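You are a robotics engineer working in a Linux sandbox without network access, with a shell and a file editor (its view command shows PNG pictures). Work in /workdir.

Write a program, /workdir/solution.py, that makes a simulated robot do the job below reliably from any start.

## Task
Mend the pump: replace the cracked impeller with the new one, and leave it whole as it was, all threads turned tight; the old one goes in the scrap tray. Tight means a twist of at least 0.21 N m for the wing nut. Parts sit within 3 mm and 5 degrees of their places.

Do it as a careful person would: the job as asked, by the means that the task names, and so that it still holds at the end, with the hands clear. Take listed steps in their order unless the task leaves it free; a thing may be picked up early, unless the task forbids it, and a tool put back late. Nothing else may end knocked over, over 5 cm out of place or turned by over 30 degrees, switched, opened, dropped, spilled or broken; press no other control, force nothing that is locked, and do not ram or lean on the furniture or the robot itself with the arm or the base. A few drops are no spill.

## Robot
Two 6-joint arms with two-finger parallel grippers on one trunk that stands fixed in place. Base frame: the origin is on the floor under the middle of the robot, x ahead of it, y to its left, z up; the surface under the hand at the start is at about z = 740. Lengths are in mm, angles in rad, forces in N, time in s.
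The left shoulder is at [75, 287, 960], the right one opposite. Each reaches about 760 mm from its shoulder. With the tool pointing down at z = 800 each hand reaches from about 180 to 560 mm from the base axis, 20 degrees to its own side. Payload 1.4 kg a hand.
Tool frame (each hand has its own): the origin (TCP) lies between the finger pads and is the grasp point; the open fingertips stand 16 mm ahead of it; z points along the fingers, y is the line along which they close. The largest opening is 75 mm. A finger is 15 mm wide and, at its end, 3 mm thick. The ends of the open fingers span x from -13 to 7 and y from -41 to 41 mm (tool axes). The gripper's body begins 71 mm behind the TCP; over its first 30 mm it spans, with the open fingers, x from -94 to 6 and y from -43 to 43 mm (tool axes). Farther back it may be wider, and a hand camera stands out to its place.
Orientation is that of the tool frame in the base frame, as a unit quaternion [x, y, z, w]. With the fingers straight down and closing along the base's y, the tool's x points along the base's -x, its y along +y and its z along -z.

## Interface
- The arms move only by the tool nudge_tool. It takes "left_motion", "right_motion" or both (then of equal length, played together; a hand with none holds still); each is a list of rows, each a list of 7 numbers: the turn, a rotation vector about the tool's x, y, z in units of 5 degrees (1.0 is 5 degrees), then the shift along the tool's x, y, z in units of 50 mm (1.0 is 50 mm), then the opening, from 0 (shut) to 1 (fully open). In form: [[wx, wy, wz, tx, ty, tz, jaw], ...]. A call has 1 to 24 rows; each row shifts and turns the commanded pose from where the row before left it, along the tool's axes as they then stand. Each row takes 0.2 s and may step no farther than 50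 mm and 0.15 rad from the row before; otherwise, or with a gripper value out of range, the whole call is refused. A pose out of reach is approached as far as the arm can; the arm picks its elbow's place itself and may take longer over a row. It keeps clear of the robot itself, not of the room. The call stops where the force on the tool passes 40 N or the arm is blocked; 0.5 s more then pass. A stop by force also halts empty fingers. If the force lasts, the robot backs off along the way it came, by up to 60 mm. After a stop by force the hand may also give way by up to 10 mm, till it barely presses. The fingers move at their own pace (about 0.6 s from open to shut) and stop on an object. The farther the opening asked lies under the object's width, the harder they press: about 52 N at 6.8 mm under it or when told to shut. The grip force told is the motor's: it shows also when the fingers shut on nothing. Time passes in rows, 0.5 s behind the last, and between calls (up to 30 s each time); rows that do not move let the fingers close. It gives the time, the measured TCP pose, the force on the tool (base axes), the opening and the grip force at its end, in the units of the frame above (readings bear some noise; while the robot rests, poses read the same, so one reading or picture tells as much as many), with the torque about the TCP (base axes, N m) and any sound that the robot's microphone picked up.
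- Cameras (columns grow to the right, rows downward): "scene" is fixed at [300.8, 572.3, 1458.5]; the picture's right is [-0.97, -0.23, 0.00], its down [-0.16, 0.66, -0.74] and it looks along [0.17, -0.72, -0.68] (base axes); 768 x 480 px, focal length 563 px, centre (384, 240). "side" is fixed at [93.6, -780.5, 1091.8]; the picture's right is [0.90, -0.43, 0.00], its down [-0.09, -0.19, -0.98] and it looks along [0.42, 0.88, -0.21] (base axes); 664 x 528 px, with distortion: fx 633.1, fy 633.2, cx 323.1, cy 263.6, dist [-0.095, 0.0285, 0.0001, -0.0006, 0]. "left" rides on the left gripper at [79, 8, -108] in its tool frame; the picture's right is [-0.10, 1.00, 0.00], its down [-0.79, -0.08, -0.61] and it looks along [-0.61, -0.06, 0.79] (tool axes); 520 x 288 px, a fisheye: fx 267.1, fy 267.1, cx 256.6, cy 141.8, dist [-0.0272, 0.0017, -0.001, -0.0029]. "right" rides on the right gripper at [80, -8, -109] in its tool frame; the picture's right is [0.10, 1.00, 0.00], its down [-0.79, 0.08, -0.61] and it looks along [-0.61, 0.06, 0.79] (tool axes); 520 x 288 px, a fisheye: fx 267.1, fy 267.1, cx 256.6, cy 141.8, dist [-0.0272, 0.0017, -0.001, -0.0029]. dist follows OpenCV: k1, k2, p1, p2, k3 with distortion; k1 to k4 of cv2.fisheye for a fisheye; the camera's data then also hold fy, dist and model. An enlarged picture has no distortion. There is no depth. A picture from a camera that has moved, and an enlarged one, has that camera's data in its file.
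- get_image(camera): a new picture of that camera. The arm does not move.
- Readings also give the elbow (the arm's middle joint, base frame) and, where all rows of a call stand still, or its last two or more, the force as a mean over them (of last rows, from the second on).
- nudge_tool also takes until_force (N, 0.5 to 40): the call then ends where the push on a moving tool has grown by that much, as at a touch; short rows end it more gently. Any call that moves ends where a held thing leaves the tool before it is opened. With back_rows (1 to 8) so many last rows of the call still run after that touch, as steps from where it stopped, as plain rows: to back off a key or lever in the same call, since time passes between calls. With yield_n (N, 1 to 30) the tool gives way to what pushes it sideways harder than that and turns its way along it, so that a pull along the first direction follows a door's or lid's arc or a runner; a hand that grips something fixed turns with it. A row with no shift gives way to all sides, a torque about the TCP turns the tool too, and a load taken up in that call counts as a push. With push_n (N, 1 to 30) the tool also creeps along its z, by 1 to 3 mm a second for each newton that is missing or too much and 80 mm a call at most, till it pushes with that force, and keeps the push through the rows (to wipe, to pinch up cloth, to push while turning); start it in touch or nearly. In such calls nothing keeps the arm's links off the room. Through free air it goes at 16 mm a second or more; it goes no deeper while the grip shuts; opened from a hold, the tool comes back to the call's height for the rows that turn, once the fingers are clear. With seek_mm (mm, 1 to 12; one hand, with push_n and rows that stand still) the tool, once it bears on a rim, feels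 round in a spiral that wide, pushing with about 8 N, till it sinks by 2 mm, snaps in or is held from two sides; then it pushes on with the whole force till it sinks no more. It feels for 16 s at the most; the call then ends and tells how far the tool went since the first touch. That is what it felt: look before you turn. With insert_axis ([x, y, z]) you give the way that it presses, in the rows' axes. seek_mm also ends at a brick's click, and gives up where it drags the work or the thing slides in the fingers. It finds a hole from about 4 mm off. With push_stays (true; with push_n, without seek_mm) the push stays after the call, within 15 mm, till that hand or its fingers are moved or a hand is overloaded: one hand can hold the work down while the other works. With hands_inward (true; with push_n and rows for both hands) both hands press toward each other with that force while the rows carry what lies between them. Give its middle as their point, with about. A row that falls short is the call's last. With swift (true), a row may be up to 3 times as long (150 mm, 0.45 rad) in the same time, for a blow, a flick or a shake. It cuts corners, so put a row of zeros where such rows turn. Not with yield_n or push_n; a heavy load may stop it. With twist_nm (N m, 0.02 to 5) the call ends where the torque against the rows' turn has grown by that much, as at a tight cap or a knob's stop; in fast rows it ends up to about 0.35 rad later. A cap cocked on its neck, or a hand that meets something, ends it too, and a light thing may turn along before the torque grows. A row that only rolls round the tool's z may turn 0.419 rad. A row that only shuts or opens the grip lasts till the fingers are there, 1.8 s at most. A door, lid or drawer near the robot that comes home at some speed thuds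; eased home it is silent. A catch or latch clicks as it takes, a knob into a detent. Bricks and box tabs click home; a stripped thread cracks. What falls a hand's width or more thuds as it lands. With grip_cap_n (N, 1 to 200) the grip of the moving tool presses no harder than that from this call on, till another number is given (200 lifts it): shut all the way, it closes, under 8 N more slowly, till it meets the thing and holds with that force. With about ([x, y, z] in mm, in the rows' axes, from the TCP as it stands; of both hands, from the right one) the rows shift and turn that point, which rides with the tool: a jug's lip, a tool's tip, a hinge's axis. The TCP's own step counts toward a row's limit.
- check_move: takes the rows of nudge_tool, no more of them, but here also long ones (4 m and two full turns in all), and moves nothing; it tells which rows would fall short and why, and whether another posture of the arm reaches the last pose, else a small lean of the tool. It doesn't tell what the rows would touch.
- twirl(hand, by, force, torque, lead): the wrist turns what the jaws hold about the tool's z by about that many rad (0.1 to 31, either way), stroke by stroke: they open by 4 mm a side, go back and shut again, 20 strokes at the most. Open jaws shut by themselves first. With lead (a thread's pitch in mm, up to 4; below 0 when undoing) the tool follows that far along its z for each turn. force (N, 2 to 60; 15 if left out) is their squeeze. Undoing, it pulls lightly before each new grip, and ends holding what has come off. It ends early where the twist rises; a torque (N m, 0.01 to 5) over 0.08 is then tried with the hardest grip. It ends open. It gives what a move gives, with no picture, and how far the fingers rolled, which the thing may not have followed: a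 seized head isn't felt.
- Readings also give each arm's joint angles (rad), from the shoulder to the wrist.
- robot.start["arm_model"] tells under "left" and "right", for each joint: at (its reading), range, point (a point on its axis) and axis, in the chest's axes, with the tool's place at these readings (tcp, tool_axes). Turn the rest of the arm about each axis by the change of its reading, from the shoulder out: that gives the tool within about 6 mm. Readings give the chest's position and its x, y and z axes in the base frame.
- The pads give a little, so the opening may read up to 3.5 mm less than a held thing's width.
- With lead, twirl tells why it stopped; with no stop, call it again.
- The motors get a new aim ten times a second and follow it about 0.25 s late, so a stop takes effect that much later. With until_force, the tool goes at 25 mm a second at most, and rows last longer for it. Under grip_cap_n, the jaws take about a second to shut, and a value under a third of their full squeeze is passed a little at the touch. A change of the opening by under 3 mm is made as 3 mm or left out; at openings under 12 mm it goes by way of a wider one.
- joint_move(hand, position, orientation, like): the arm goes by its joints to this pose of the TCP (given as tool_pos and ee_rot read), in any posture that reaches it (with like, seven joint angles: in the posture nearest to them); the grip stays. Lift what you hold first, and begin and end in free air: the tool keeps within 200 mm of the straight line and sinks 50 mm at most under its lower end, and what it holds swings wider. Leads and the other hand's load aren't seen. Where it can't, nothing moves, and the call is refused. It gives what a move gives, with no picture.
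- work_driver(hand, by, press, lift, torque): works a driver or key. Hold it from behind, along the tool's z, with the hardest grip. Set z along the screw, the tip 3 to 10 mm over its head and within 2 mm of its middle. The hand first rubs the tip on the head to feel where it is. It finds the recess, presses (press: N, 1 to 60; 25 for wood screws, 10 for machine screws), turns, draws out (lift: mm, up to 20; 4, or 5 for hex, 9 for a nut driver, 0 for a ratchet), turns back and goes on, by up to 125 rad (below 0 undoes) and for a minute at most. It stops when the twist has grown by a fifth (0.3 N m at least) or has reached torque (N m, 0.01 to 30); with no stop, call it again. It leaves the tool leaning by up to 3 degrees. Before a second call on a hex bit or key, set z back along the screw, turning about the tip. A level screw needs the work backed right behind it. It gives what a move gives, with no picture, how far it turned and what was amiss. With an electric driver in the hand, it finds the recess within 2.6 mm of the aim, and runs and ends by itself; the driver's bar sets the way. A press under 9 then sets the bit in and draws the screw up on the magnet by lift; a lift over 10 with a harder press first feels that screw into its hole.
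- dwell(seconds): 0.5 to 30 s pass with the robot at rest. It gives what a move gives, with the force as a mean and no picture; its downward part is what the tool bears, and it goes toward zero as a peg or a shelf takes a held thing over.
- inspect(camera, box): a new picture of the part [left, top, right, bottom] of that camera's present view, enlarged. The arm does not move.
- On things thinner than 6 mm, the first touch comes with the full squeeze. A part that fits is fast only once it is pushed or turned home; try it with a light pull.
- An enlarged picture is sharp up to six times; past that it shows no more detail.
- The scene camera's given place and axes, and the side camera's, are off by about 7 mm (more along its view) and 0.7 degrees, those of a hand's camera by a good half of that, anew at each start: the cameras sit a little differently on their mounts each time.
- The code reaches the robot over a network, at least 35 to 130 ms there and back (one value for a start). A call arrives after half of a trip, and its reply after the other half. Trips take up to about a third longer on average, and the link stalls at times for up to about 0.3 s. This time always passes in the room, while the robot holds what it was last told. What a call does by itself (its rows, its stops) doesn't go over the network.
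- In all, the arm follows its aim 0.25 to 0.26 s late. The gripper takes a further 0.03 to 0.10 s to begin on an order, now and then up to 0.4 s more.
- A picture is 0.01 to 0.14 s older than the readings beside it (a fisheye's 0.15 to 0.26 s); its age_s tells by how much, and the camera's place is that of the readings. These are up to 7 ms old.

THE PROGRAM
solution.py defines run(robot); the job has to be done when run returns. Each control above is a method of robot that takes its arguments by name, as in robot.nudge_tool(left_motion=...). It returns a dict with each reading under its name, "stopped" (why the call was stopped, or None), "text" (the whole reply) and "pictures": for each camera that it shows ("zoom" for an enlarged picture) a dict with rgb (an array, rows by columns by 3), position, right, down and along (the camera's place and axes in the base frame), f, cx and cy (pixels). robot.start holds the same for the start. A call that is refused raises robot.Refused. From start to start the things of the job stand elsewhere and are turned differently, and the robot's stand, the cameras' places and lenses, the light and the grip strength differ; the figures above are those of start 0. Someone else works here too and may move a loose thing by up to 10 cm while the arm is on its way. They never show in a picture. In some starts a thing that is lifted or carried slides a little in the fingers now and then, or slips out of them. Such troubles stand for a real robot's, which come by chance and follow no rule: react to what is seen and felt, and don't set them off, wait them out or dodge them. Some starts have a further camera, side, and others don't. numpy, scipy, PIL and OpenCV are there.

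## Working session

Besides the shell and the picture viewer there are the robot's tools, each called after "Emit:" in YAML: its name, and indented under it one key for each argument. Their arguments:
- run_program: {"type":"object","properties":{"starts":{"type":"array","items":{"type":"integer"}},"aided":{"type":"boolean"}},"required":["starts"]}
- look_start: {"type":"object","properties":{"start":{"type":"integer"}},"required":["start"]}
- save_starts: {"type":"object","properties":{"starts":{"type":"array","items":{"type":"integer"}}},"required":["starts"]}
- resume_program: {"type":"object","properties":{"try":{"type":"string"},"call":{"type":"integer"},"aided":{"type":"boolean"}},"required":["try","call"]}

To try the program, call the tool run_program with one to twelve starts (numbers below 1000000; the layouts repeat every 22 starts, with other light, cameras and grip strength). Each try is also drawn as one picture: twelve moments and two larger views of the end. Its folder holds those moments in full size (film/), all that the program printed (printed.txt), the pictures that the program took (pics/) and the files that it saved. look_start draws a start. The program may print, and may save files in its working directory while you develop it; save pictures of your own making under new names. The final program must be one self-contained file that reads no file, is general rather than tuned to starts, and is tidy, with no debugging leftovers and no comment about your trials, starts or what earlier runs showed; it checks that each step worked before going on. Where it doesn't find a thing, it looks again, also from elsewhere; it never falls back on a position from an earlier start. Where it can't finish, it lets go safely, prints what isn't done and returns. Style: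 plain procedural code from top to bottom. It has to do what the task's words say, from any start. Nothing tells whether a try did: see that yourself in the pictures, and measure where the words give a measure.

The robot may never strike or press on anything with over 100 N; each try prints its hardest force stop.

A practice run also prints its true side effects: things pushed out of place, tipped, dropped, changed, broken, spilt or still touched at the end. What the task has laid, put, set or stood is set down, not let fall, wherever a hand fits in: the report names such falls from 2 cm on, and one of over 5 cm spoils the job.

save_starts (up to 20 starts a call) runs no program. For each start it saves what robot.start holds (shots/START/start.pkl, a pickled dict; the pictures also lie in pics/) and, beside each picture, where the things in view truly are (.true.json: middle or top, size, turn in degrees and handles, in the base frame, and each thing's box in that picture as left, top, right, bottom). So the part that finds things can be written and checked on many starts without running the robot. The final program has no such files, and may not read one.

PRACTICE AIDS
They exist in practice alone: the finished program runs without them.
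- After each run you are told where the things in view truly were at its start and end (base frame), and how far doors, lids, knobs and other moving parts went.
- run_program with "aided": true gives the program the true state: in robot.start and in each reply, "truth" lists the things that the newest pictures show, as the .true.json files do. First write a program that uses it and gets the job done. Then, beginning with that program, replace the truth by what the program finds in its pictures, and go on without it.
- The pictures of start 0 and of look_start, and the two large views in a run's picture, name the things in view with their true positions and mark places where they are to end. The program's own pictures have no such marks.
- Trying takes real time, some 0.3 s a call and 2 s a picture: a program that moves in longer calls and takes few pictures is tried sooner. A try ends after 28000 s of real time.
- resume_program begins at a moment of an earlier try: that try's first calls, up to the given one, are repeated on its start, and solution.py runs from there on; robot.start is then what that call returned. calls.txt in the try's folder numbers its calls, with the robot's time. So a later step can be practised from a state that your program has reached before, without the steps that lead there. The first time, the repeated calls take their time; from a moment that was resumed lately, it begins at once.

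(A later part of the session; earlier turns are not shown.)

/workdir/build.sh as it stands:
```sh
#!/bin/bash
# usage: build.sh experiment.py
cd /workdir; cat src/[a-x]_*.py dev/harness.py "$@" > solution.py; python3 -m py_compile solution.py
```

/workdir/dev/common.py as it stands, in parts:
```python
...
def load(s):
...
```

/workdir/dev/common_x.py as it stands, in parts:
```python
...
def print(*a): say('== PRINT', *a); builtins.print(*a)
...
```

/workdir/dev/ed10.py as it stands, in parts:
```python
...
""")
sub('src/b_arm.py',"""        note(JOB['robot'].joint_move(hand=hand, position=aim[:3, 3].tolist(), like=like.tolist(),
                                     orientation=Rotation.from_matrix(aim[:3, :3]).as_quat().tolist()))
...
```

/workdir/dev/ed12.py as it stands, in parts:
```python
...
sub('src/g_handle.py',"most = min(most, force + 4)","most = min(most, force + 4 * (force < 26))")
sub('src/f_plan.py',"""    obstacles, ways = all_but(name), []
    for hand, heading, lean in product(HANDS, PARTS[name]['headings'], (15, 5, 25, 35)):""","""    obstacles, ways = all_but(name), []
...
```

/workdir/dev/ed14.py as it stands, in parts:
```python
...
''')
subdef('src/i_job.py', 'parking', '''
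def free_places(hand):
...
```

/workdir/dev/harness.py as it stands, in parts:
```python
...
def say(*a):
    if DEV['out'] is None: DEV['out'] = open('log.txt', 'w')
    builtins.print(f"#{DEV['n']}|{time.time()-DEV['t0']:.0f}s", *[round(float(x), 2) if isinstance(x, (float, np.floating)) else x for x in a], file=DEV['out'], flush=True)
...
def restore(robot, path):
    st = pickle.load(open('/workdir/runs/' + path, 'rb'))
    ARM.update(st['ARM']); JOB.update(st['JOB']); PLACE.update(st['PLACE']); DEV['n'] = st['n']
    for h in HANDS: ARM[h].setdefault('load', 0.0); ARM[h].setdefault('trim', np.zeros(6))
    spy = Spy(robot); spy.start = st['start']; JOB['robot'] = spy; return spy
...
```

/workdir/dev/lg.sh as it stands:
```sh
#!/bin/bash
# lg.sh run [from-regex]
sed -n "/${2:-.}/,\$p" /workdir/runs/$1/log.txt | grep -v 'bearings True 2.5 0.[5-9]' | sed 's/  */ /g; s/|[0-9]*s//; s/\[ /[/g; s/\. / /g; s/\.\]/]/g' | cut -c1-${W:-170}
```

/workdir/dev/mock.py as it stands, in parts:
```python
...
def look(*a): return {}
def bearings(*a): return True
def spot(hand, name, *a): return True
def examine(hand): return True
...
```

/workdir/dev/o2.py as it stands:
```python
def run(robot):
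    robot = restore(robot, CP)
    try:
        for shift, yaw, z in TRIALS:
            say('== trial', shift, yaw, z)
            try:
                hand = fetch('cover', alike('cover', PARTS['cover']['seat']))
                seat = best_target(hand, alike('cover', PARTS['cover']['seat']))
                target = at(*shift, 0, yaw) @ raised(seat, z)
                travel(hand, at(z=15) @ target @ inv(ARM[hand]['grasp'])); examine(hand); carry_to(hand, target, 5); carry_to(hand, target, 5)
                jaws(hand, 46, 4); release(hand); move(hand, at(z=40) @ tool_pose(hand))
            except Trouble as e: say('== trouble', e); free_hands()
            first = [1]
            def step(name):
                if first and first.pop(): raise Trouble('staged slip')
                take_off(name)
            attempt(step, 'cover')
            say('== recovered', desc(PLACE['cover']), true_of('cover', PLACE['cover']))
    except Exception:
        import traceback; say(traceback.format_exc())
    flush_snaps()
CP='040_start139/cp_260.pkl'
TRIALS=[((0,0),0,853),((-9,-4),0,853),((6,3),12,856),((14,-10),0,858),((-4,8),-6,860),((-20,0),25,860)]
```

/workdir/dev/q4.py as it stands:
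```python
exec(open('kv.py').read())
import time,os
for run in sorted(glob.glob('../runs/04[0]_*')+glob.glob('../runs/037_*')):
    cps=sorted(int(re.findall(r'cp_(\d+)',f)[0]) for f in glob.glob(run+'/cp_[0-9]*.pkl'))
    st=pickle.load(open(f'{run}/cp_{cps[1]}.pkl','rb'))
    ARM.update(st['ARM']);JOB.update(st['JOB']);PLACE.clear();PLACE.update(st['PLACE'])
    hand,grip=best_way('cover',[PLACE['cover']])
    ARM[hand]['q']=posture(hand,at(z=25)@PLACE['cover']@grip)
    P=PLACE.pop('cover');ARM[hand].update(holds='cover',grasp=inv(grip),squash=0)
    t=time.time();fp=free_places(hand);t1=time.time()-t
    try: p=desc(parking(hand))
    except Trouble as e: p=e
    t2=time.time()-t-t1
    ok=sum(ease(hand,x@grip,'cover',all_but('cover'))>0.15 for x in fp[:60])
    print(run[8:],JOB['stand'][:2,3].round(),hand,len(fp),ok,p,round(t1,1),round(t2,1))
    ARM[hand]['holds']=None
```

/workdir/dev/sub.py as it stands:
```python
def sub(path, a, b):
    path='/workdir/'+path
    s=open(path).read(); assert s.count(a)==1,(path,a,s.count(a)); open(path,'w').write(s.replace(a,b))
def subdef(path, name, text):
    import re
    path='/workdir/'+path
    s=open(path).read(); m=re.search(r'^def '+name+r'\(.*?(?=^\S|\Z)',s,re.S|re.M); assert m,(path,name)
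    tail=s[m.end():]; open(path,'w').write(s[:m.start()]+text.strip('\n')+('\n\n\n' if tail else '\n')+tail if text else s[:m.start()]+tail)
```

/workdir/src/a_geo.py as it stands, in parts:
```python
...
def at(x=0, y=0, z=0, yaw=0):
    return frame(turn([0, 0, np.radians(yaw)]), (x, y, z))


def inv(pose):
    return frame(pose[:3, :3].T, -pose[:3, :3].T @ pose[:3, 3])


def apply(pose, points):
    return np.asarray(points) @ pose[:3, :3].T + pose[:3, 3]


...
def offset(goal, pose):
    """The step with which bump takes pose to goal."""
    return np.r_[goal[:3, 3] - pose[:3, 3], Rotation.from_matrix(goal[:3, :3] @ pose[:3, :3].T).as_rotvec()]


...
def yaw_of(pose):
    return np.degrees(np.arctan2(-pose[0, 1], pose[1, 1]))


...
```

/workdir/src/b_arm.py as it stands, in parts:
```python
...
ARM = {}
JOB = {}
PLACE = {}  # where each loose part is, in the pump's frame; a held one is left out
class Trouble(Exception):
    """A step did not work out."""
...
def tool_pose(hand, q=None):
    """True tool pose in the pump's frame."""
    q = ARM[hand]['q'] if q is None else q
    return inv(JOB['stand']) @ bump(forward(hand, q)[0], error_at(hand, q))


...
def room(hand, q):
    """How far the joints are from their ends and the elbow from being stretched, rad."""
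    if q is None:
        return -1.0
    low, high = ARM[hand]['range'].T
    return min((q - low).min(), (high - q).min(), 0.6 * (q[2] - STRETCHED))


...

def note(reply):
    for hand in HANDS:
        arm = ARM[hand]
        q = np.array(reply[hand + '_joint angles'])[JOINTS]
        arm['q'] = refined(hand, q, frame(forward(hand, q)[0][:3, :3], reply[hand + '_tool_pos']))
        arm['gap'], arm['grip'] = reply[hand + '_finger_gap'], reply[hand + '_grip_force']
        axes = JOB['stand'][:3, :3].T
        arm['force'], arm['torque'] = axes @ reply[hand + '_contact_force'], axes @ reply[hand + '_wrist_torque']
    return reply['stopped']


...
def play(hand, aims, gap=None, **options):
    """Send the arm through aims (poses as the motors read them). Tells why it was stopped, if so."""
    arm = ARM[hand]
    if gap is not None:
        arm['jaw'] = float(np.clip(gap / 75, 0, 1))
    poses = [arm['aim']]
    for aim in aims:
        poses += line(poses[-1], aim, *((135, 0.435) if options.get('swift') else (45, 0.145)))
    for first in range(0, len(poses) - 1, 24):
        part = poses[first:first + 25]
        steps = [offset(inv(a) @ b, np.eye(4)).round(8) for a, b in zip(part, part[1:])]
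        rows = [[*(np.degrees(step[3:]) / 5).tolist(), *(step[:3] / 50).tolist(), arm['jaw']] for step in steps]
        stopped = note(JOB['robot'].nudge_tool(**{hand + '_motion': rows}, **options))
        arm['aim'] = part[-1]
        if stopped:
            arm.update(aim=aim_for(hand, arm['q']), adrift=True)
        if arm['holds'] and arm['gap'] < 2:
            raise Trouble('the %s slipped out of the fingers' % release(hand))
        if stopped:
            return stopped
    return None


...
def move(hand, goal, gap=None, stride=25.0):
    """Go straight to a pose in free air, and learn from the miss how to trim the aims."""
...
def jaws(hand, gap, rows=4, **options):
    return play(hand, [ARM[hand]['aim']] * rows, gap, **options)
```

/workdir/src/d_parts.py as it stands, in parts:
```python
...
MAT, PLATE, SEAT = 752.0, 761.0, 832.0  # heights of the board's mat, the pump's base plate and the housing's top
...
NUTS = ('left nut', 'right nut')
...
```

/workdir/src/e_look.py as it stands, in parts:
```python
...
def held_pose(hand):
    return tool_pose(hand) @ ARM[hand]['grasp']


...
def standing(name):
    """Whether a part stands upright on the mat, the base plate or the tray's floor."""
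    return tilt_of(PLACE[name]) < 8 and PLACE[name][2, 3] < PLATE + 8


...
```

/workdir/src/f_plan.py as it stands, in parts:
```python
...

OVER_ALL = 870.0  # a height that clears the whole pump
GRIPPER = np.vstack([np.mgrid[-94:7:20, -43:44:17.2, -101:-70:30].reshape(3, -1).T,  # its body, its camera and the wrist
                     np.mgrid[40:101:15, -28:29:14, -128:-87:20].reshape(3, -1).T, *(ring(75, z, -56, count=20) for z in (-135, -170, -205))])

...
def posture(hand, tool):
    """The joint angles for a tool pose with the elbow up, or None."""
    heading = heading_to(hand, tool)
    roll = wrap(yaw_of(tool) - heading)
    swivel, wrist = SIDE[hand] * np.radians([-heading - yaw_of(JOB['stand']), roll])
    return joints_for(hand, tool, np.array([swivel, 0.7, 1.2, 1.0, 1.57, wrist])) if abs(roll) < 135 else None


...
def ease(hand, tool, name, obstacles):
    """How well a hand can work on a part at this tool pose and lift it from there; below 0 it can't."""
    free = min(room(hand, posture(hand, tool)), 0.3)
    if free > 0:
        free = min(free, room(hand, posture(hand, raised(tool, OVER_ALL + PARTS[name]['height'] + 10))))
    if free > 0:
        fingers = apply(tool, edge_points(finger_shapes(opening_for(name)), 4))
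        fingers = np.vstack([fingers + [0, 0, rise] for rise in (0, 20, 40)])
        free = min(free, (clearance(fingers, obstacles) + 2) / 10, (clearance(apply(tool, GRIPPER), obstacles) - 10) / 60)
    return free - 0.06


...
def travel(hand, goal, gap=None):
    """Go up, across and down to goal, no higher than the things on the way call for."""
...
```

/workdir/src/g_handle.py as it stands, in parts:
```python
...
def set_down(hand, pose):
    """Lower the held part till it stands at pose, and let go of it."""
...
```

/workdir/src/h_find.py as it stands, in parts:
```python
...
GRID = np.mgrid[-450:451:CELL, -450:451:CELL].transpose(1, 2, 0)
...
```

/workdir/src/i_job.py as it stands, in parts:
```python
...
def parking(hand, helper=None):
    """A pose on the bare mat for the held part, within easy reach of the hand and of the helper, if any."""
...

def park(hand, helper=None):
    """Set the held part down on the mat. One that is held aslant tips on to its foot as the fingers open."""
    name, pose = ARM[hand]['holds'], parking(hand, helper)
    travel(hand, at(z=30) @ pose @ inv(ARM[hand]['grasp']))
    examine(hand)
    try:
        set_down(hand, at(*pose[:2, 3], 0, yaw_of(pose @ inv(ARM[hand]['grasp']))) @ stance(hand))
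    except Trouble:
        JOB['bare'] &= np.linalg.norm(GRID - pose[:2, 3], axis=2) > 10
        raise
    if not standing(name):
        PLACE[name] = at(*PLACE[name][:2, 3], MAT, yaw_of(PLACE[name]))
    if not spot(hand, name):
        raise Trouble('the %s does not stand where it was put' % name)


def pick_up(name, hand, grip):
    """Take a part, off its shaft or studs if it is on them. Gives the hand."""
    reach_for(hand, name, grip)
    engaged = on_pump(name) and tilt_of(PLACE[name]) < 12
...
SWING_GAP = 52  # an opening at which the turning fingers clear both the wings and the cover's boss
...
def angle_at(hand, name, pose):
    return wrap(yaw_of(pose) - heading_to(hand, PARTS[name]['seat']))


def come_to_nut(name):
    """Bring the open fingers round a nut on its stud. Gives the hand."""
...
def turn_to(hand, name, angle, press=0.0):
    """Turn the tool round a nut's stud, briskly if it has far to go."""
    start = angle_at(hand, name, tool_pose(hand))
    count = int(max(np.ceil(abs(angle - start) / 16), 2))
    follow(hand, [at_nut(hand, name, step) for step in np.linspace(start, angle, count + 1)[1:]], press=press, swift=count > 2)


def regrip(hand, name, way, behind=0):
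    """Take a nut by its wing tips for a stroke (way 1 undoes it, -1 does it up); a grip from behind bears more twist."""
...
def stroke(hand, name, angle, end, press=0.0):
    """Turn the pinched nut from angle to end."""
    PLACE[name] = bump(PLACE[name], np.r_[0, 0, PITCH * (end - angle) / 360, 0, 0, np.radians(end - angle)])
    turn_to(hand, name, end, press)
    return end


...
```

```bash
cd /workdir/dev; cat > ed15.py <<'E'
from sub import *
sub('src/b_arm.py', "    return reply['stopped']\n", "    return reply['stopped'] or 'out of reach' in reply['text']\n")
sub('src/b_arm.py', "def note(reply):\n", 'def note(reply):\n    """Take over the readings. Tells whether the arm was stopped or fell short."""\n')
sub('src/b_arm.py', "Tells why it was stopped, if so.", "Tells whether it was stopped.")
sub('src/b_arm.py', "            return stopped\n    return None", "            return True\n    return False")
sub('src/f_plan.py', '''OVER_ALL = 870.0  # a height that clears the whole pump
''', '''OVER_ALL = 870.0  # a height that clears the whole pump
TRUNK = 140.0  # how far ahead of its axis the robot's own body ends
''')
sub('src/f_plan.py', "    free = min(room(hand, posture(hand, tool)), 0.3)\n",
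 "    free = min(room(hand, posture(hand, tool)), (apply(JOB['stand'] @ tool, GRIPPER)[:, 0].min() - TRUNK) / 200, 0.3)\n")
subdef('src/i_job.py', 'park', '''
def park(hand, helper=None):
    """Set the held part down on the mat. One that is held aslant tips on to its foot as the fingers open."""
    name = ARM[hand]['holds']
    travel(hand, at(z=30) @ parking(hand, helper) @ inv(ARM[hand]['grasp']))
    examine(hand)
    pose = parking(hand, helper)
    if np.linalg.norm(offset(at(z=30) @ pose, held_pose(hand)) * [1, 1, 1, 50, 50, 50]) > 15:
        travel(hand, at(z=30) @ pose @ inv(ARM[hand]['grasp']))
    try:
        set_down(hand, pose)
    except Trouble:
        JOB['bare'] &= np.linalg.norm(GRID - pose[:2, 3], axis=2) > 10
        raise
    if not standing(name):
        PLACE[name] = at(*PLACE[name][:2, 3], MAT, yaw_of(PLACE[name]))
    if not spot(hand, name):
        raise Trouble('the %s does not stand where it was put' % name)
''')
E
python3 ed15.py; python3 - <<'E'
import pickle
d=pickle.load(open('/workdir/shots/0/start.pkl','rb')); print(repr(d.get('text'))[:300], d.get('stopped','nokey'))
E
python3 q4.py | cut -c1-100;  python3 mock.py 0 14 3 5 1 2 9
```

```text
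'time: 0.0\nleft_tool_pos: [259.3, 92.5, 1013.5]\nleft_ee_rot: [0.002, 1.0, 0.0, 0.007]\nleft_contact_force: [0.1, 0.0, -0.3]\nleft_wrist_torque: [-0.02, 0.01, 0.0]\nleft_finger_gap: 74.9\nleft_grip_force: 0.1\nleft_joint angles: [0.712, 0.18, 0.0, 1.492, 1.457, 1.581, 0.709]\nleft_elbow: [111.1, 25 None
037_start108 [463.  -6.] right 453 37 [ -90. -240.  752.] yaw -20.7 tilt 0.0 0.1 0.1
037_start122 [465. -69.] right 343 47 [ -90. -195.  752.] yaw -21.0 tilt 0.0 0.1 0.1
037_start123 [402.  42.] left 474 60 [ 90. 150. 752.] yaw 17.0 tilt 0.0 0.1 0.1
037_start124 [507.  72.] left 306 19 [-105. -165.  752.] yaw -18.6 tilt 0.0 0.1 0.1
037_start125 [451. -94.] right 581 39 [ -90. -180.  752.] yaw -26.1 tilt 0.0 0.1 0.1
037_start126 [403. -48.] right 362 29 [ -75. -240.  752.] yaw -25.9 tilt 0.0 0.1 0.1
037_start127 [458.   9.] left 381 41 [ 75. 165. 752.] yaw 15.8 tilt 0.0 0.1 0.1
037_start128 [452.  -6.] right 302 37 [ -90. -240.  752.] yaw -23.5 tilt 0.0 0.1 0.1
037_start129 [410.  52.] left 298 45 [ 75. 165. 752.] yaw 19.3 tilt 0.0 0.1 0.1
037_start131 [ 462. -119.] right 557 39 [ -90. -180.  752.] yaw -30.0 tilt 0.0 0.1 0.1
037_start132 [458. -63.] right 354 44 [-105. -210.  752.] yaw -25.2 tilt 0.0 0.1 0.1
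037_start134 [ 461. -102.] right 291 51 [ -90. -180.  752.] yaw -28.6 tilt 0.0 0.1 0.1
040_start130 [464.  -5.] right 474 41 [ -90. -240.  752.] yaw -20.6 tilt 0.0 0.1 0.1
040_start133 [408.  50.] left 393 60 [ 90. 165. 752.] yaw 19.9 tilt 0.0 0.1 0.1
040_start135 [ 407. -107.] right 562 23 [ -75. -180.  752.] yaw -25.7 tilt 0.0 0.1 0.1
040_start136 [ 414. -106.] right 467 22 [ -90. -180.  752.] yaw -28.9 tilt 0.0 0.1 0.1
040_start137 [412. -64.] right 358 17 [ -75. -240.  752.] yaw -27.1 tilt 0.0 0.1 0.1
040_start138 [411. -56.] right 482 7 [ -75. -210.  752.] yaw -22.6 tilt 0.0 0.1 0.1
040_start139 [416. -62.] right 182 7 [ -75. -210.  752.] yaw -26.5 tilt 0.0 0.1 0.1
040_start140 [395.  67.] left 492 55 [ 60. 180. 752.] yaw 21.9 tilt 0.0 0.1 0.1
040_start141 [456.   4.] right 386 49 [ -90. -240.  752.] yaw -19.4 tilt 0.0 0.1 0.1
040_start142 [ 413. -112.] right 567 39 [ -90. -180.  752.] yaw -31.4 tilt 0.0 0.1 0.1
040_start146 [503.  69.] left 317 18 [-105. -180.  752.] yaw -19.4 tilt 0.0 0.1 0.1
040_start168 [505.  66.] left 309 16 [-105. -180.  752.] yaw -18.8 tilt 0.0 0.1 0.1
0 [455. -50.] calls 479 t 856 cpu 11 room 0.14 bad None []
     | [-75. 120. | [-75. 120. | [ -90. -120. | [ -90. -120. | cover right/15.0 | [-105. -240. | [-105. -240. | old impeller right/15.0 | new impeller None None/None | new impeller left/15.0 | ('right',) [-120. 60. | ('right',) [-120. 60. | new impeller right/15.0 | cover right/15.0 | left nut left/15.0 | right nut right/15.0
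14 [505. 100.] calls 460 t 818 cpu 8 room 0.05 bad None []
     | [-105. 75. | [-105. 75. | [-105. -60. | [-105. -60. | cover left/15.0 | [-105. -180. | [-105. -180. | old impeller right/35.0 | new impeller left/15.0 | cover left/25.0 | left nut left/15.0 | right nut left/25.0
3 [ 405. -100.] calls 458 t 821 cpu 9 room 0.11 bad None []
     | [-105. 60. | [-105. 60. | [ -45. -135. | [ -45. -135. | cover right/15.0 | [ -75. -240. | [ -75. -240. | old impeller right/15.0 | new impeller right/15.0 | cover right/15.0 | left nut left/15.0 | right nut right/15.0
5 [405. -50.] calls 471 t 838 cpu 9 room 0.14 bad None []
     | [-75. 120. | [-75. 120. | [ -75. -120. | [ -75. -120. | cover right/15.0 | [ -75. -240. | [ -75. -240. | old impeller right/15.0 | new impeller left/15.0 | cover right/15.0 | left nut left/15.0 | right nut right/15.0
1 [405.  50.] calls 468 t 835 cpu 8 room 0.14 bad None []
     | [-90. 120. | [-90. 120. | [ -75. -120. | [ -75. -120. | cover left/15.0 | [-30. 285. | [-30. 285. | old impeller right/15.0 | new impeller left/15.0 | cover left/15.0 | left nut left/15.0 | right nut right/15.0
2 [ 455. -100.] calls 476 t 840 cpu 9 room 0.12 bad None []
     | [-105. 60. | [-105. 60. | [-105. -75. | [-105. -75. | cover right/15.0 | [ -90. -180. | [ -90. -180. | old impeller right/15.0 | new impeller None None/None | new impeller left/15.0 | ('right',) [-45. 150. | ('right',) [-45. 150. | new impeller right/15.0 | cover right/15.0 | left nut right/15.0 | right nut right/15.0
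9 [455.   0.] calls 473 t 846 cpu 8 room 0.15 bad None []
     | [-75. 120. | [-75. 120. | [ -75. -120. | [ -75. -120. | cover left/15.0 | [-30. 255. | [-30. 270. | old impeller right/15.0 | new impeller left/15.0 | cover left/15.0 | left nut left/15.0 | right nut right/15.0
```

```bash
cd /workdir; cp -r src bak/src_043 2>/dev/null; sed -i 's/^TRIALS=.*/TRIALS=[((14,-10),0,858),((-4,8),-6,860),((-20,0),25,860),((3,-5),4,858),((0,25),-15,860)]/' dev/o2.py; sed -i 's/^def run(robot):/AROUND = AROUND[:4]\ndef run(robot):/' dev/o2.py; ./build.sh dev/common_x.py dev/o2.py
```

```text
(no output)
```

Emit:
resume_program:
  try: "040_start139"
  call: 260
  aided: true

```text
start 139: the program ran to its end; ended at 990 s after 280 calls; force stops 0; side effects: none; picture: runs/043_start139/film.png
truly, at the start (base frame, mm): new impeller middle [447.0, 199.0, 774.0], turned -63.0 degrees; pump cover middle [405.0, -50.0, 843.0], turned -90.0 degrees; wing nut middle [405.0, 8.0, 846.0], turned -90.0 degrees; wing nut middle [405.0, -108.0, 846.0], turned -90.0 degrees; scrap tray top [475.0, -280.0, 756.0], turned -90.0 degrees; pump body middle [405.0, -50.0, 801.0], turned -90.0 degrees; pump work board middle [405.0, -50.0, 750.0], turned -90.0 degrees; scrap tray middle [475.0, -280.0, 764.0], turned -90.0 degrees
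truly, at the end (base frame, mm): new impeller middle [447.0, 199.0, 774.0], turned -63.0 degrees; pump cover middle [361.0, 145.0, 763.0], turned -91.0 degrees; wing nut middle [287.0, -36.0, 762.0], turned -45.0 degrees; wing nut middle [319.0, -170.0, 762.0], turned -69.0 degrees; cracked impeller middle [405.0, -50.0, 824.0], turned -90.0 degrees; scrap tray top [475.0, -280.0, 756.0], turned -90.0 degrees; pump body middle [405.0, -50.0, 801.0], turned -90.0 degrees; pump work board middle [405.0, -50.0, 750.0], turned -90.0 degrees; scrap tray middle [475.0, -280.0, 764.0], turned -90.0 degrees; lamp work board middle [400.0, -50.0, 516.0], turned -90.0 degrees
Mishap: staged slip.
Mishap: staged slip.
Mishap: staged slip.
Mishap: staged slip.
Mishap: staged slip.
```

```bash
cd /workdir; W=200 dev/lg.sh 043_start139 | grep -E '==|!!|parking|examine|nudge' | grep -v 'free hands\|staged\|done step' | sed -E "s/array//g" | cut -c1-180 | head -60
```

```text
#260 == trial (14, -10) 0 858
#278 examine True 0.0 30.2 1 0.73 [11.4 -9.2 873.5] yaw 0.2 tilt 0.3 [-0.4 0.1 0.1 0.2 -0 0.1] ('true', (([11., -10., 885]), -90.0, 0, [873.0, 897.0]))
#289 == comb cover False False
#299 == comb cover False False
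#310 == comb cover [76.4 -15.3 759.8] yaw 141.9 tilt 10.1 ('true', (([78., -16., 771]), -128.0, 10, [747.0, 795.0]))
#310 == rescue cover right [-3.5 3.9 25.1] yaw 132.0 tilt 32.0 [81.1 -20.6 784.4] yaw -86.4 tilt 34.3
#322 parking (None,) [-90 -210 752] yaw 111.7 tilt 0.0
#326 examine True 0.0 30.0 1 0.81 [-97.1 -216.8 778.1] yaw 109.6 tilt 18.6 [-2.4 -5.5 -0.1 -16.4 7.6 -0.4] ('true', (([-94., -211., 788]), -160.0, 19, [752.0, 824.0]))
#326 parking (None,) [-90 -210 764.6] yaw 110.2 tilt 13.9
#335 == recovered [-87.5 -208.1 753.6] yaw 110.8 tilt 0.2 ('true', (([-86., -207., 763]), -160.0, 0, [752.0, 775.0]))
#335 == trial (-4, 8) -6 860
#350 examine True 0.0 30.0 1 0.66 [-2.2 5.8 876.9] yaw 173.4 tilt 0.8 [-0.2 -0.2 -0 -0.2 -0.2 -0.1] ('true', (([-2., 5., 889]), -96.0, 1, [877.0, 901.0]))
#361 == comb cover [-5.2 9.2 845.3] yaw 172.3 tilt 4.3 ('true', (([-6., 7., 858]), -98.0, 4, [841.0, 875.0]))
#373 parking (None,) [-45 195 752] yaw 179.5 tilt 0.0
#377 examine True 0.0 30.2 1 0.72 [-44.3 191.4 780.8] yaw 179.4 tilt 0.3 [-0.4 0.1 -0.3 -0 -0 -0.3] ('true', (([-44., 191., 793]), -90.0, 0, [781.0, 805.0]))
#377 parking (None,) [-45 195 752] yaw 179.2 tilt 0.0
#384 == recovered [-44.6 195.4 751 ] yaw 179.4 tilt 0.4 ('true', (([-44., 195., 763]), -91.0, 0, [752.0, 775.0]))
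#384 == trial (-20, 0) 25 860
#398 examine True 0.0 30.2 1 0.68 [-17.3 -1.3 875.4] yaw -155.4 tilt 0.8 [-0.3 0 -0.5 0 0 -0.2] ('true', (([-19., -1., 885]), -65.0, 1, [873.0, 897.0]))
#412 == comb cover [-26.6 5.3 838.7] yaw -162.5 tilt 26.1 ('true', (([-30., 8., 849]), -72.0, 27, [804.0, 894.0]))
#412 == rescue cover left [-0 0 20.3] yaw 126.0 tilt 16.0 [-34 10.3 856.9] yaw -33.7 tilt 10.1
#428 parking (None,) [-90 315 752] yaw -138.7 tilt 0.0
#432 examine True 0.0 30.0 1 0.84 [-81.4 311.5 773 ] yaw -139.1 tilt 1.2 [-1.8 0.4 0 -0.4 0.1 -0.5] ('true', (([-80., 310., 782]), -49.0, 2, [767.0, 797.0]))
#432 parking (None,) [-90 315 752] yaw -139.2 tilt 0.0
#439 == recovered [-86.9 312.1 754.3] yaw -139.4 tilt 0.9 ('true', (([-85., 310., 763]), -49.0, 0, [752.0, 775.0]))
#439 == trial (3, -5) 4 858
#453 examine True 0.0 30.0 1 0.64 [3.8 -8.9 866.3] yaw -175.8 tilt 0.8 [-0 -0.7 -0.3 -0 0.1 0 ] ('true', (([4., -9., 878]), -86.0, 1, [865.0, 891.0]))
#468 == comb cover [17.3 -1.4 839.4] yaw -177.5 tilt 24.6 ('true', (([21., -3., 852]), -88.0, 23, [826.0, 878.0]))
#478 parking (None,) [-30 180 752] yaw -159.2 tilt 0.0
#482 examine True 0.0 30.2 1 0.76 [-33.4 178 780.4] yaw -158.8 tilt 0.5 [0.2 0.3 -0.4 0.5 -0.2 0.4] ('true', (([-33., 176., 791]), -69.0, 1, [779.0, 804.0]))
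#482 parking (None,) [-30 180 752] yaw -158.8 tilt 0.0
#489 == recovered [-30.4 180.2 752.8] yaw -158.9 tilt 0.2 ('true', (([-29., 179., 763]), -69.0, 0, [752.0, 775.0]))
#489 == trial (0, 25) -15 860
#505 examine True 0.0 30.0 1 0.58 [0.3 23.5 872.9] yaw 165.2 tilt 0.3 [0 -0.1 -0.4 -0.2 0 0.4] ('true', (([0., 23., 884]), -105.0, 0, [872.0, 896.0]))
#517 == comb cover [0.3 25.7 846.9] yaw 165.1 tilt 0.0 ('true', (([0., 24., 860]), -105.0, 4, [844.0, 875.0]))
#529 parking (None,) [-45 195 752] yaw 179.3 tilt 0.0
#533 examine True 0.0 30.2 1 0.7 [-44.4 195.8 779.5] yaw 179.6 tilt 0.7 [0.4 -0.2 -0.2 -0 0.3 0.3] ('true', (([-44., 195., 791]), -91.0, 0, [779.0, 802.0]))
#533 parking (None,) [-45 195 752] yaw 179.6 tilt 0.0
#540 == recovered [-44.4 195 751.9] yaw 179.1 tilt 0.5 ('true', (([-44., 195., 763]), -91.0, 0, [752.0, 775.0]))
```

```bash
cd /workdir; grep -n "== done" runs/040_start141/log.txt | cut -c1-80; ls runs/040_start141/; W=150 dev/lg.sh 040_start141 'done put_on cover' | grep -E 'stroke|done' | awk '/done/{for(i=NR-12;i<NR;i++) if(i in L) print L[i]; print} {L[NR]=$0}' | sed 's/read .*Tz/Tz/' | cut -c1-100; echo; W=150 dev/lg.sh 040_start141 | grep -E 'stroke' | head -3| sed 's/read .*Tz/Tz/'
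```

```text
90:#162|387s == done take_off left nut t None
162:#296|721s == done take_off right nut t None
186:#319|772s == done take_off cover t None
218:#355|862s == done scrap old impeller t None
254:#396|980s == done put_on new impeller t None
282:#427|1044s == done put_on cover t None
399:#606|1496s == done screw_on left nut t None
501:#768|1888s == done screw_on right nut t None
bare45.png
calls.txt
cp_162.pkl
cp_296.pkl
cp_319.pkl
cp_355.pkl
cp_396.pkl
cp_427.pkl
cp_606.pkl
cp_768.pkl
cp_s45.pkl
film
film.png
k
log.txt
pics
printed.txt
solution.py
#427 == done put_on cover t None
#589 stroke 41 29 Tz 0.05 F [5 -4 3] 30.7 52.2
#590 stroke 29 17 Tz 0.07 F [2 -1 1] 30.7 51.7
#591 stroke 17 5 Tz 0.06 F [-3 3 -1] 30.7 51.8
#592 stroke 5 -7 Tz 0.02 F [-1 1 -0] 30.7 52.2
#593 stroke -7 -19 Tz 0.1 F [-3 1 0] 30.7 52.0
#594 stroke -19 -31 Tz 0.07 F [-4 2 0] 30.7 51.8
#595 stroke -31 -43 Tz 0.21 F [-4 2 0] 30.7 52.1
#596 stroke -43 -46 Tz 0.24 F [0 -1 0] 30.7 51.5
#597 stroke -46 -49 Tz 0.25 F [-5 3 -0] 30.7 52.1
#598 stroke -49 -52 Tz 0.3 F [-6 2 1] 30.7 52.2
#599 stroke -52 -55 Tz 0.32 F [-3 -0 0] 30.7 52.6
#600 stroke -55 -58 Tz 0.36 F [-7 4 -0] 30.7 52.0
#606 == done screw_on left nut t None
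#751 stroke 80 68 Tz 0.03 F [3 1 1] 30.7 52.3
#752 stroke 68 56 Tz 0.04 F [4 2 2] 30.7 52.1
#753 stroke 56 44 Tz 0.02 F [6 3 1] 30.7 51.6
#754 stroke 44 32 Tz 0.1 F [3 0 0] 30.7 52.5
#755 stroke 32 20 Tz 0.09 F [4 2 2] 30.7 51.7
#756 stroke 20 8 Tz 0.23 F [1 -2 1] 30.7 52.1
#757 stroke 8 5 Tz 0.25 F [0 -1 0] 30.7 51.0
#758 stroke 5 2 Tz 0.29 F [-2 -3 0] 30.7 52.2
#759 stroke 2 -1 Tz 0.3 F [1 -1 -0] 30.7 52.1
#760 stroke -1 -4 Tz 0.23 F [2 1 -1] 30.7 52.1
#761 stroke -4 -7 Tz 0.39 F [-2 -2 1] 30.7 52.2
#762 stroke -7 -10 Tz 0.32 F [-0 -1 -1] 30.7 51.8
#768 == done screw_on right nut t None

#61 stroke 26 51 Tz 0.01 F [-5 4 -1] 30.7 51.7
#62 stroke 51 90 Tz -0.01 F [-2 2 0] 30.7 52.0
#71 stroke -86 90 Tz -0.08 F [-4 2 -0] 30.7 52.4
```

```bash
cd /workdir; cat src/[a-x]_*.py | awk '{l=length($0); if(l>150)a++; if(l>140)b++; if(l>130)c++; if(l>120)d++} END{print a,b,c,d,NR}'; python3 -m pyflakes --version; python3 -m pycodestyle --version; python3 -m black --version
```

```text
2 9 27 59 1679
python3.13: No module named pyflakes
python3.13: No module named pycodestyle
python3.13: No module named black
```

```bash
cd /workdir; cat > dev/o4.py <<'E'
def run(robot):
    robot = restore(robot, CP)
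    try:
        for name in NUTS:
            hand = come_to_nut(name); angle = regrip(hand, name, 1, 6); T = []
            for i in range(22):
                angle = stroke(hand, name, angle, min(angle + 2.5, 92)); a = ARM[hand]
                T.append((round(angle_at(hand, name, tool_pose(hand))), round(float(a['torque'][2] + np.cross(tool_pose(hand)[:3, 3] - PLACE[name][:3, 3], a['force'])[2] / 1000), 2)))
            print(name, T)
            jaws(hand, SWING_GAP, 1); turn_to(hand, name, 0); move(hand, at(z=25) @ tool_pose(hand), stride=12)
    except Exception:
        import traceback; say(traceback.format_exc())
CP='040_start141/cp_768.pkl'
E
./build.sh dev/common_x.py dev/o4.py
```

```text
(no output)
```

Emit:
resume_program:
  try: "040_start141"
  call: 768
  aided: true

```text
start 141: the program ran to its end; ended at 1227 s after 82 calls; force stops 0; side effects: none; picture: runs/044_start141/film.png
truly, at the start (base frame, mm): new impeller middle [482.0, 141.0, 774.0], turned -108.0 degrees; pump cover middle [455.0, 0.0, 843.0], turned -90.0 degrees; wing nut middle [455.0, 58.0, 846.0], turned -90.0 degrees; wing nut middle [455.0, -58.0, 846.0], turned -90.0 degrees; scrap tray top [525.0, -230.0, 756.0], turned -90.0 degrees; pump body middle [455.0, 0.0, 801.0], turned -90.0 degrees; pump work board middle [455.0, 0.0, 750.0], turned -90.0 degrees; scrap tray middle [525.0, -230.0, 764.0], turned -90.0 degrees
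truly, at the end (base frame, mm): new impeller middle [455.0, 0.0, 824.0], turned -90.0 degrees; pump cover middle [454.0, 0.0, 844.0], turned -90.0 degrees; wing nut middle [455.0, 58.0, 846.0], turned 44.0 degrees; wing nut middle [455.0, -58.0, 847.0], turned 162.0 degrees; cracked impeller middle [527.0, -231.0, 778.0], turned -90.0 degrees; scrap tray top [525.0, -230.0, 756.0], turned -90.0 degrees; pump body middle [455.0, 0.0, 801.0], turned -90.0 degrees; pump work board middle [455.0, 0.0, 750.0], turned -90.0 degrees; scrap tray middle [525.0, -230.0, 764.0], turned -90.0 degrees; pump leaflet middle [737.0, -86.0, 873.0], turned -88.0 degrees; masthead bulb middle [390.0, -160.0, 540.0], turned -90.0 degrees; lamp work board middle [450.0, 0.0, 516.0], turned -90.0 degrees; lamp hood middle [367.0, -289.0, 533.0], turned -65.0 degrees
left nut [(-63, -0.34), (-61, -0.33), (-58, -0.39), (-56, -0.23), (-53, -0.33), (-51, -0.42), (-49, -0.51), (-47, -0.54), (-44, -0.6), (-42, -0.48), (-39, -0.49), (-36, -0.4), (-33, -0.34), (-31, -0.38), (-28, -0.31), (-26, -0.16), (-23, -0.29), (-20, -0.24), (-18, -0.24), (-15, -0.22), (-12, -0.23), (-10, -0.22)]
right nut [(-17, -0.12), (-14, -0.1), (-12, -0.13), (-9, -0.12), (-7, -0.1), (-4, -0.11), (-1, -0.06), (1, -0.06), (4, -0.04), (6, -0.05), (8, -0.06), (11, -0.06), (13, -0.03), (16, -0.06), (18, -0.02), (21, 0.03), (23, -0.12), (26, -0.11), (29, -0.08), (31, -0.1), (33, -0.07), (36, -0.08)]
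```

```bash
cd /workdir; sed -i 's/cp_768/cp_s45/' dev/o4.py; ./build.sh dev/common_x.py dev/o4.py
```

```text
(no output)
```

Emit:
resume_program:
  try: "040_start141"
  call: 45
  aided: true

```text
start 141: the program ran to its end; ended at 176 s after 79 calls; force stops 0; side effects: none; picture: runs/045_start141/film.png
truly, at the start (base frame, mm): new impeller middle [482.0, 141.0, 774.0], turned -108.0 degrees; pump cover middle [455.0, 0.0, 843.0], turned -90.0 degrees; wing nut middle [455.0, 58.0, 846.0], turned -90.0 degrees; wing nut middle [455.0, -58.0, 846.0], turned -90.0 degrees; scrap tray top [525.0, -230.0, 756.0], turned -90.0 degrees; pump body middle [455.0, 0.0, 801.0], turned -90.0 degrees; pump work board middle [455.0, 0.0, 750.0], turned -90.0 degrees; scrap tray middle [525.0, -230.0, 764.0], turned -90.0 degrees
truly, at the end (base frame, mm): new impeller middle [482.0, 141.0, 774.0], turned -108.0 degrees; pump cover middle [455.0, 0.0, 843.0], turned -90.0 degrees; wing nut middle [455.0, 58.0, 847.0], turned -36.0 degrees; wing nut middle [455.0, -58.0, 847.0], turned -37.0 degrees; scrap tray top [525.0, -230.0, 756.0], turned -90.0 degrees; pump body middle [455.0, 0.0, 801.0], turned -90.0 degrees; pump work board middle [455.0, 0.0, 750.0], turned -90.0 degrees; scrap tray middle [525.0, -230.0, 764.0], turned -90.0 degrees; pump leaflet middle [737.0, -86.0, 873.0], turned -88.0 degrees; masthead bulb middle [390.0, -160.0, 540.0], turned -90.0 degrees; lamp work board middle [450.0, 0.0, 516.0], turned -90.0 degrees; lamp hood middle [367.0, -289.0, 533.0], turned -65.0 degrees
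left nut [(27, -0.12), (30, -0.13), (32, -0.11), (34, -0.15), (38, -0.11), (40, -0.05), (43, -0.06), (45, -0.08), (48, -0.04), (50, -0.08), (53, -0.07), (55, -0.08), (58, -0.02), (60, -0.1), (63, 0.02), (65, -0.06), (68, -0.04), (70, -0.09), (73, -0.03), (75, -0.03), (78, -0.08), (80, -0.07)]
right nut [(-35, -0.11), (-33, -0.1), (-30, -0.02), (-28, -0.02), (-25, -0.07), (-23, -0.06), (-20, -0.08), (-18, -0.06), (-15, -0.01), (-12, -0.09), (-10, -0.06), (-8, -0.07), (-5, -0.06), (-2, -0.01), (0, -0.01), (2, -0.06), (5, -0.08), (7, -0.05), (10, -0.01), (12, -0.0), (15, -0.07), (17, -0.07)]
```

```bash
cd /workdir; W=170 dev/lg.sh 044_start141 | grep -vE 'bearings|travel' | sed -E "s/array//g"; echo; W=200 dev/lg.sh 040_start141 '^#58[0-9]' | grep -vE 'bearings|travel' | sed -E "s/array//g" | awk 'NR<24 || /^#7[4-6]/'
```

```text
#774 recognise r 17 [0 58] 0.66 [0.1 58.5 836.5] yaw 89.6 tilt 1.0
#781 spot left nut True 1 0.59 [0.7 58.2 836.3] yaw 90.7 tilt 1.0 [0.6 -0.3 -0.2 -0 0.1 1.1] ('true', (([0., 58., 846]), 0.0, 0, [836.0, 857.0]))
#785 stroke -63 -61 read [1.4 60.6 858.1] yaw -94.7 tilt 12.8 Tz -0.33 F [3 -1 -0] 30.7 51.6
#786 stroke -61 -58 read [1.6 61.1 857.8] yaw -92.5 tilt 13.1 Tz -0.32 F [4 -1 1] 30.7 51.6
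#787 stroke -58 -56 read [1.3 60.7 858.2] yaw -90.2 tilt 13.2 Tz -0.37 F [6 -2 2] 30.7 52.4
#788 stroke -56 -53 read [1.4 61.2 858.1] yaw -87.6 tilt 13.2 Tz -0.21 F [6 -2 3] 30.7 51.7
#789 stroke -53 -51 read [1 61 858.1] yaw -84.9 tilt 13.2 Tz -0.32 F [3 -1 0] 30.7 52.4
#790 stroke -51 -48 read [1 61 858.2] yaw -82.9 tilt 13.1 Tz -0.41 F [4 -1 2] 30.7 52.1
#791 stroke -48 -46 read [0.9 60.8 858.1] yaw -80.9 tilt 13.3 Tz -0.5 F [4 -1 1] 30.7 52.3
#792 stroke -46 -43 read [0.7 60.2 858.4] yaw -78.9 tilt 13.3 Tz -0.53 F [4 -1 1] 30.7 51.4
#793 stroke -43 -41 read [0.6 60.3 858.3] yaw -76.3 tilt 13.2 Tz -0.59 F [4 1 1] 30.7 51.9
#794 stroke -41 -38 read [0.5 60.4 858.3] yaw -73.5 tilt 13.4 Tz -0.47 F [2 1 -0] 30.7 52.0
#795 stroke -38 -36 read [0.2 60.5 858.4] yaw -70.9 tilt 13.2 Tz -0.48 F [3 1 0] 30.7 52.0
#796 stroke -36 -33 read [0.5 61 858.5] yaw -68.2 tilt 13.3 Tz -0.39 F [3 -1 0] 30.7 52.5
#797 stroke -33 -31 read [0.6 61.5 858.4] yaw -65.3 tilt 13.2 Tz -0.34 F [0 0 0] 30.7 52.0
#798 stroke -31 -28 read [-0.1 60.6 858.4] yaw -62.8 tilt 13.2 Tz -0.37 F [3 -2 0] 30.7 52.1
#799 stroke -28 -26 read [0 61 858.2] yaw -60.1 tilt 13.3 Tz -0.3 F [2 -1 -0] 30.7 52.6
#800 stroke -26 -23 read [0.4 61.6 858.2] yaw -57.5 tilt 13.3 Tz -0.17 F [-4 3 -0] 30.7 52.1
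#801 stroke -23 -21 read [-0.1 60.7 858.4] yaw -55.0 tilt 13.3 Tz -0.29 F [-1 0 1] 30.7 52.1
#802 stroke -21 -18 read [-0.2 60.5 858.3] yaw -51.9 tilt 13.3 Tz -0.24 F [0 1 0] 30.7 52.1
#803 stroke -18 -16 read [-0.1 60.5 858.5] yaw -49.4 tilt 13.4 Tz -0.24 F [0 0 0] 30.7 51.9
#804 stroke -16 -13 read [-0.2 60.4 858.5] yaw -46.9 tilt 13.3 Tz -0.22 F [-0 1 -0] 30.7 51.5
#805 stroke -13 -11 read [-0.3 60.2 858.7] yaw -44.4 tilt 13.4 Tz -0.23 F [1 -0 -1] 30.7 51.8
#806 stroke -11 -8 read [-0.7 59.7 858.3] yaw -41.6 tilt 13.3 Tz -0.22 F [-2 2 -0] 30.7 52.0
#806 == PRINT left nut [(-63, -0.34), (-61, -0.33), (-58, -0.39), (-56, -0.23), (-53, -0.33), (-51, -0.42), (-49, -0.51), (-47, -0.54), (-44, -0.6), (-42, -0.48), (-39, -
#815 recognise r 17 [0 -58] 0.69 [0.2 -58.9 836.1] yaw 18.6 tilt 0.6
#822 spot right nut True 1 0.72 [0 -58.2 835.8] yaw 18.7 tilt 0.8 [-0.2 0.8 -0.2 -0.2 -0.3 0.1] ('true', (([0., -58., 846]), 109.0, 0, [836.0, 857.0]))
#826 stroke -18 -16 read [-3.8 -59.2 855.1] yaw 13.9 tilt 12.9 Tz -0.12 F [3 2 -0] 30.7 51.8
#827 stroke -16 -13 read [-3.9 -59.5 855 ] yaw 16.5 tilt 12.8 Tz -0.09 F [3 3 0] 30.7 51.3
#828 stroke -13 -11 read [-3.8 -59.8 854.8] yaw 19.1 tilt 12.7 Tz -0.12 F [1 2 -1] 30.7 51.4
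#829 stroke -11 -8 read [-3.7 -60 854.8] yaw 21.5 tilt 12.7 Tz -0.11 F [3 3 1] 30.7 51.9
#830 stroke -8 -6 read [-3.3 -60.6 855 ] yaw 24.1 tilt 12.7 Tz -0.1 F [4 3 1] 30.7 51.8
#831 stroke -6 -3 read [-3.7 -60.2 855 ] yaw 26.6 tilt 12.6 Tz -0.11 F [-1 0 0] 30.7 52.3
#832 stroke -3 -1 read [-3.4 -60.3 854.9] yaw 29.5 tilt 12.8 Tz -0.06 F [-3 -1 0] 30.7 52.1
#833 stroke -1 2 read [-2.9 -61 855.4] yaw 31.9 tilt 12.8 Tz -0.05 F [-2 0 -2] 30.7 52.0
#834 stroke 2 4 read [-3.2 -60.6 855 ] yaw 34.6 tilt 12.7 Tz -0.04 F [-5 -2 -0] 30.7 52.2
#835 stroke 4 7 read [-2.5 -62 855.8] yaw 36.9 tilt 12.8 Tz -0.06 F [4 2 0] 30.7 52.5
#836 stroke 7 9 read [-2.9 -61.3 855.1] yaw 39.4 tilt 12.7 Tz -0.05 F [-2 0 -0] 30.7 52.0
#837 stroke 9 12 read [-2.6 -61.5 855.3] yaw 41.9 tilt 12.8 Tz -0.06 F [1 1 1] 30.7 52.1
#838 stroke 12 14 read [-2.4 -61.6 855.2] yaw 44.3 tilt 12.8 Tz -0.02 F [-3 -2 0] 30.7 52.1
#839 stroke 14 17 read [-1.7 -62.3 855.6] yaw 47.0 tilt 12.9 Tz -0.07 F [2 1 -0] 30.7 52.4
#840 stroke 17 19 read [-1.8 -61.9 855.4] yaw 49.4 tilt 13.0 Tz -0.02 F [-1 0 -0] 30.7 52.6
#841 stroke 19 22 read [-1.6 -61.8 855.7] yaw 52.0 tilt 13.1 Tz 0.02 F [3 1 -0] 30.7 51.8
#842 stroke 22 24 read [-0.6 -62.9 855.9] yaw 54.3 tilt 13.0 Tz -0.12 F [1 1 0] 30.7 51.8
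#843 stroke 24 27 read [-0.8 -62.5 855.6] yaw 56.9 tilt 13.0 Tz -0.1 F [-3 -2 1] 30.7 51.9
#844 stroke 27 29 read [-0.4 -62.5 855.8] yaw 59.5 tilt 13.2 Tz -0.07 F [-2 -1 -0] 30.7 52.3
#845 stroke 29 32 read [0 -63 855.7] yaw 61.9 tilt 13.1 Tz -0.07 F [-5 -2 -1] 30.7 51.9
#846 stroke 32 34 read [0.3 -63.1 855.8] yaw 64.3 tilt 13.1 Tz -0.07 F [-0 -1 -0] 30.7 52.3
#847 stroke 34 37 read [-0 -62.4 855.8] yaw 66.8 tilt 13.1 Tz -0.08 F [-1 -1 1] 30.7 51.5
#847 == PRINT right nut [(-17, -0.12), (-14, -0.1), (-12, -0.13), (-9, -0.12), (-7, -0.1), (-4, -0.11), (-1, -0.06), (1, -0.06), (4, -0.04), (6, -0.05), (8, -0.06), (11, 

#583 spot left nut True 1 0.63 [0.5 58.5 836.1] yaw -129.9 tilt 0.0 [0 -0.2 0.6 0.3 0 1 ] ('true', (([0., 58., 847]), 140.0, 0, [836.0, 857.0]))
#585 stroke 89 77 read [-3.4 55 857.3] yaw 45.8 tilt 12.9 Tz 0.08 F [-3 1 -1] 30.7 52.0
#586 stroke 77 65 read [-3.9 55.9 857.7] yaw 33.6 tilt 12.7 Tz 0.06 F [4 -3 1] 30.7 51.5
#587 stroke 65 53 read [-5 56.4 857.4] yaw 21.4 tilt 12.7 Tz 0.06 F [1 -2 1] 30.7 52.1
#588 stroke 53 41 read [-5.3 57.3 857.2] yaw 9.8 tilt 12.7 Tz 0.04 F [0 -0 1] 30.7 52.5
#589 stroke 41 29 read [-4.7 58.2 857.7] yaw -2.3 tilt 12.7 Tz 0.05 F [5 -4 3] 30.7 52.2
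#590 stroke 29 17 read [-4.1 59.2 857.4] yaw -14.3 tilt 13.1 Tz 0.07 F [2 -1 1] 30.7 51.7
#591 stroke 17 5 read [-3.5 60.3 857.2] yaw -26.4 tilt 12.8 Tz 0.06 F [-3 3 -1] 30.7 51.8
#592 stroke 5 -7 read [-3 60.8 857.2] yaw -38.1 tilt 12.8 Tz 0.02 F [-1 1 -0] 30.7 52.2
#593 stroke -7 -19 read [-1.7 63 856.7] yaw -50.2 tilt 12.8 Tz 0.1 F [-3 1 0] 30.7 52.0
#594 stroke -19 -31 read [-1.6 62.8 856.8] yaw -61.5 tilt 12.4 Tz 0.07 F [-4 2 0] 30.7 51.8
#595 stroke -31 -43 read [-0.8 63.3 856.5] yaw -72.9 tilt 12.8 Tz 0.21 F [-4 2 0] 30.7 52.1
#596 stroke -43 -46 read [-0.5 63.5 856.8] yaw -75.8 tilt 12.6 Tz 0.24 F [0 -1 0] 30.7 51.5
#597 stroke -46 -49 read [-0.7 62.9 856.5] yaw -78.7 tilt 12.5 Tz 0.25 F [-5 3 -0] 30.7 52.1
#598 stroke -49 -52 read [-0.4 62.9 856.6] yaw -81.7 tilt 12.7 Tz 0.3 F [-6 2 1] 30.7 52.2
#599 stroke -52 -55 read [-0 63.2 857 ] yaw -84.6 tilt 12.6 Tz 0.32 F [-3 -0 0] 30.7 52.6
#600 stroke -55 -58 read [-0.2 62.8 856.8] yaw -87.1 tilt 12.5 Tz 0.36 F [-7 4 -0] 30.7 52.0
#606 recognise r 17 [0 58] 0.61 [0.7 58.2 835.7] yaw 89.3 tilt 0.7
#606 == done screw_on left nut t None
#606 checkpoint 606
#606 way right nut right [3.7 -0 21.7] yaw 180.0 tilt 15.0
#612 spot right nut True 1 0.65 [-93.2 -122 751.5] yaw -150.6 tilt 0.6 [0.1 0.2 0.1 0.1 -0.3 -0 ] ('true', (([-91., -120., 762]), 119.0, 0, [752.0, 773.0]))
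#615 spot right nut True 1 0.65 [-93 -122.5 751.6] yaw -150.6 tilt 0.9 [0.2 -0.5 0.1 0.1 -0.3 0 ] ('true', (([-91., -120., 762]), 119.0, 0, [752.0, 773.0]))
#740 stroke -82 -92 read [-1.6 -55.7 857 ] yaw -60.3 tilt 13.5 Tz 0.04 F [-1 -0 0] 31.1 51.7
#745 spot right nut True 1 0.69 [0.5 -58.5 836.3] yaw 115.8 tilt 0.3 [-0.2 0.1 -0 0.1 0.2 3.9] ('true', (([0., -58., 847]), -154.0, 0, [836.0, 857.0]))
#748 spot right nut True 1 0.71 [0.5 -58.5 836.3] yaw 116.1 tilt 0.4 [-0 0 -0 0.1 0.2 0.3] ('true', (([0., -58., 847]), -154.0, 0, [836.0, 857.0]))
#750 stroke 92 80 read [1.8 -59.9 859.2] yaw 111.8 tilt 13.1 Tz 0.1 F [5 2 3] 30.7 51.8
#751 stroke 80 68 read [1.4 -60.2 859.1] yaw 99.8 tilt 13.2 Tz 0.03 F [3 1 1] 30.7 52.3
#752 stroke 68 56 read [1.4 -60.9 859.3] yaw 87.8 tilt 13.2 Tz 0.04 F [4 2 2] 30.7 52.1
#753 stroke 56 44 read [0.6 -60.5 859.5] yaw 76.2 tilt 13.2 Tz 0.02 F [6 3 1] 30.7 51.6
#754 stroke 44 32 read [0.1 -60.8 859.4] yaw 64.2 tilt 13.2 Tz 0.1 F [3 0 0] 30.7 52.5
#755 stroke 32 20 read [-0.7 -60.8 859.3] yaw 52.5 tilt 13.2 Tz 0.09 F [4 2 2] 30.7 51.7
#756 stroke 20 8 read [-2.4 -59.7 859 ] yaw 41.3 tilt 13.4 Tz 0.23 F [1 -2 1] 30.7 52.1
#757 stroke 8 5 read [-2 -60.5 859.2] yaw 38.1 tilt 13.2 Tz 0.25 F [0 -1 0] 30.7 51.0
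#758 stroke 5 2 read [-2.7 -59.5 858.9] yaw 35.6 tilt 13.3 Tz 0.29 F [-2 -3 0] 30.7 52.2
#759 stroke 2 -1 read [-2.5 -59.7 859.2] yaw 32.7 tilt 13.4 Tz 0.3 F [1 -1 -0] 30.7 52.1
#760 stroke -1 -4 read [-1.9 -61 859.3] yaw 29.9 tilt 13.2 Tz 0.23 F [2 1 -1] 30.7 52.1
#761 stroke -4 -7 read [-2.3 -60.5 859 ] yaw 27.1 tilt 13.2 Tz 0.39 F [-2 -2 1] 30.7 52.2
#762 stroke -7 -10 read [-2.3 -60.1 859.2] yaw 24.2 tilt 13.3 Tz 0.32 F [-0 -1 -1] 30.7 51.8
#768 recognise r 17 [0 -58] 0.65 [0.9 -58 834.8] yaw 19.1 tilt 1.1
#768 == done screw_on right nut t None
#768 checkpoint 768
#768 == free hands
```

```bash
cd /workdir; sed -i 's/cp_s45/cp_768/; s/for name in NUTS:/for name in NUTS[::-1]:/' dev/o4.py; ./build.sh dev/common_x.py dev/o4.py
```

```text
(no output)
```

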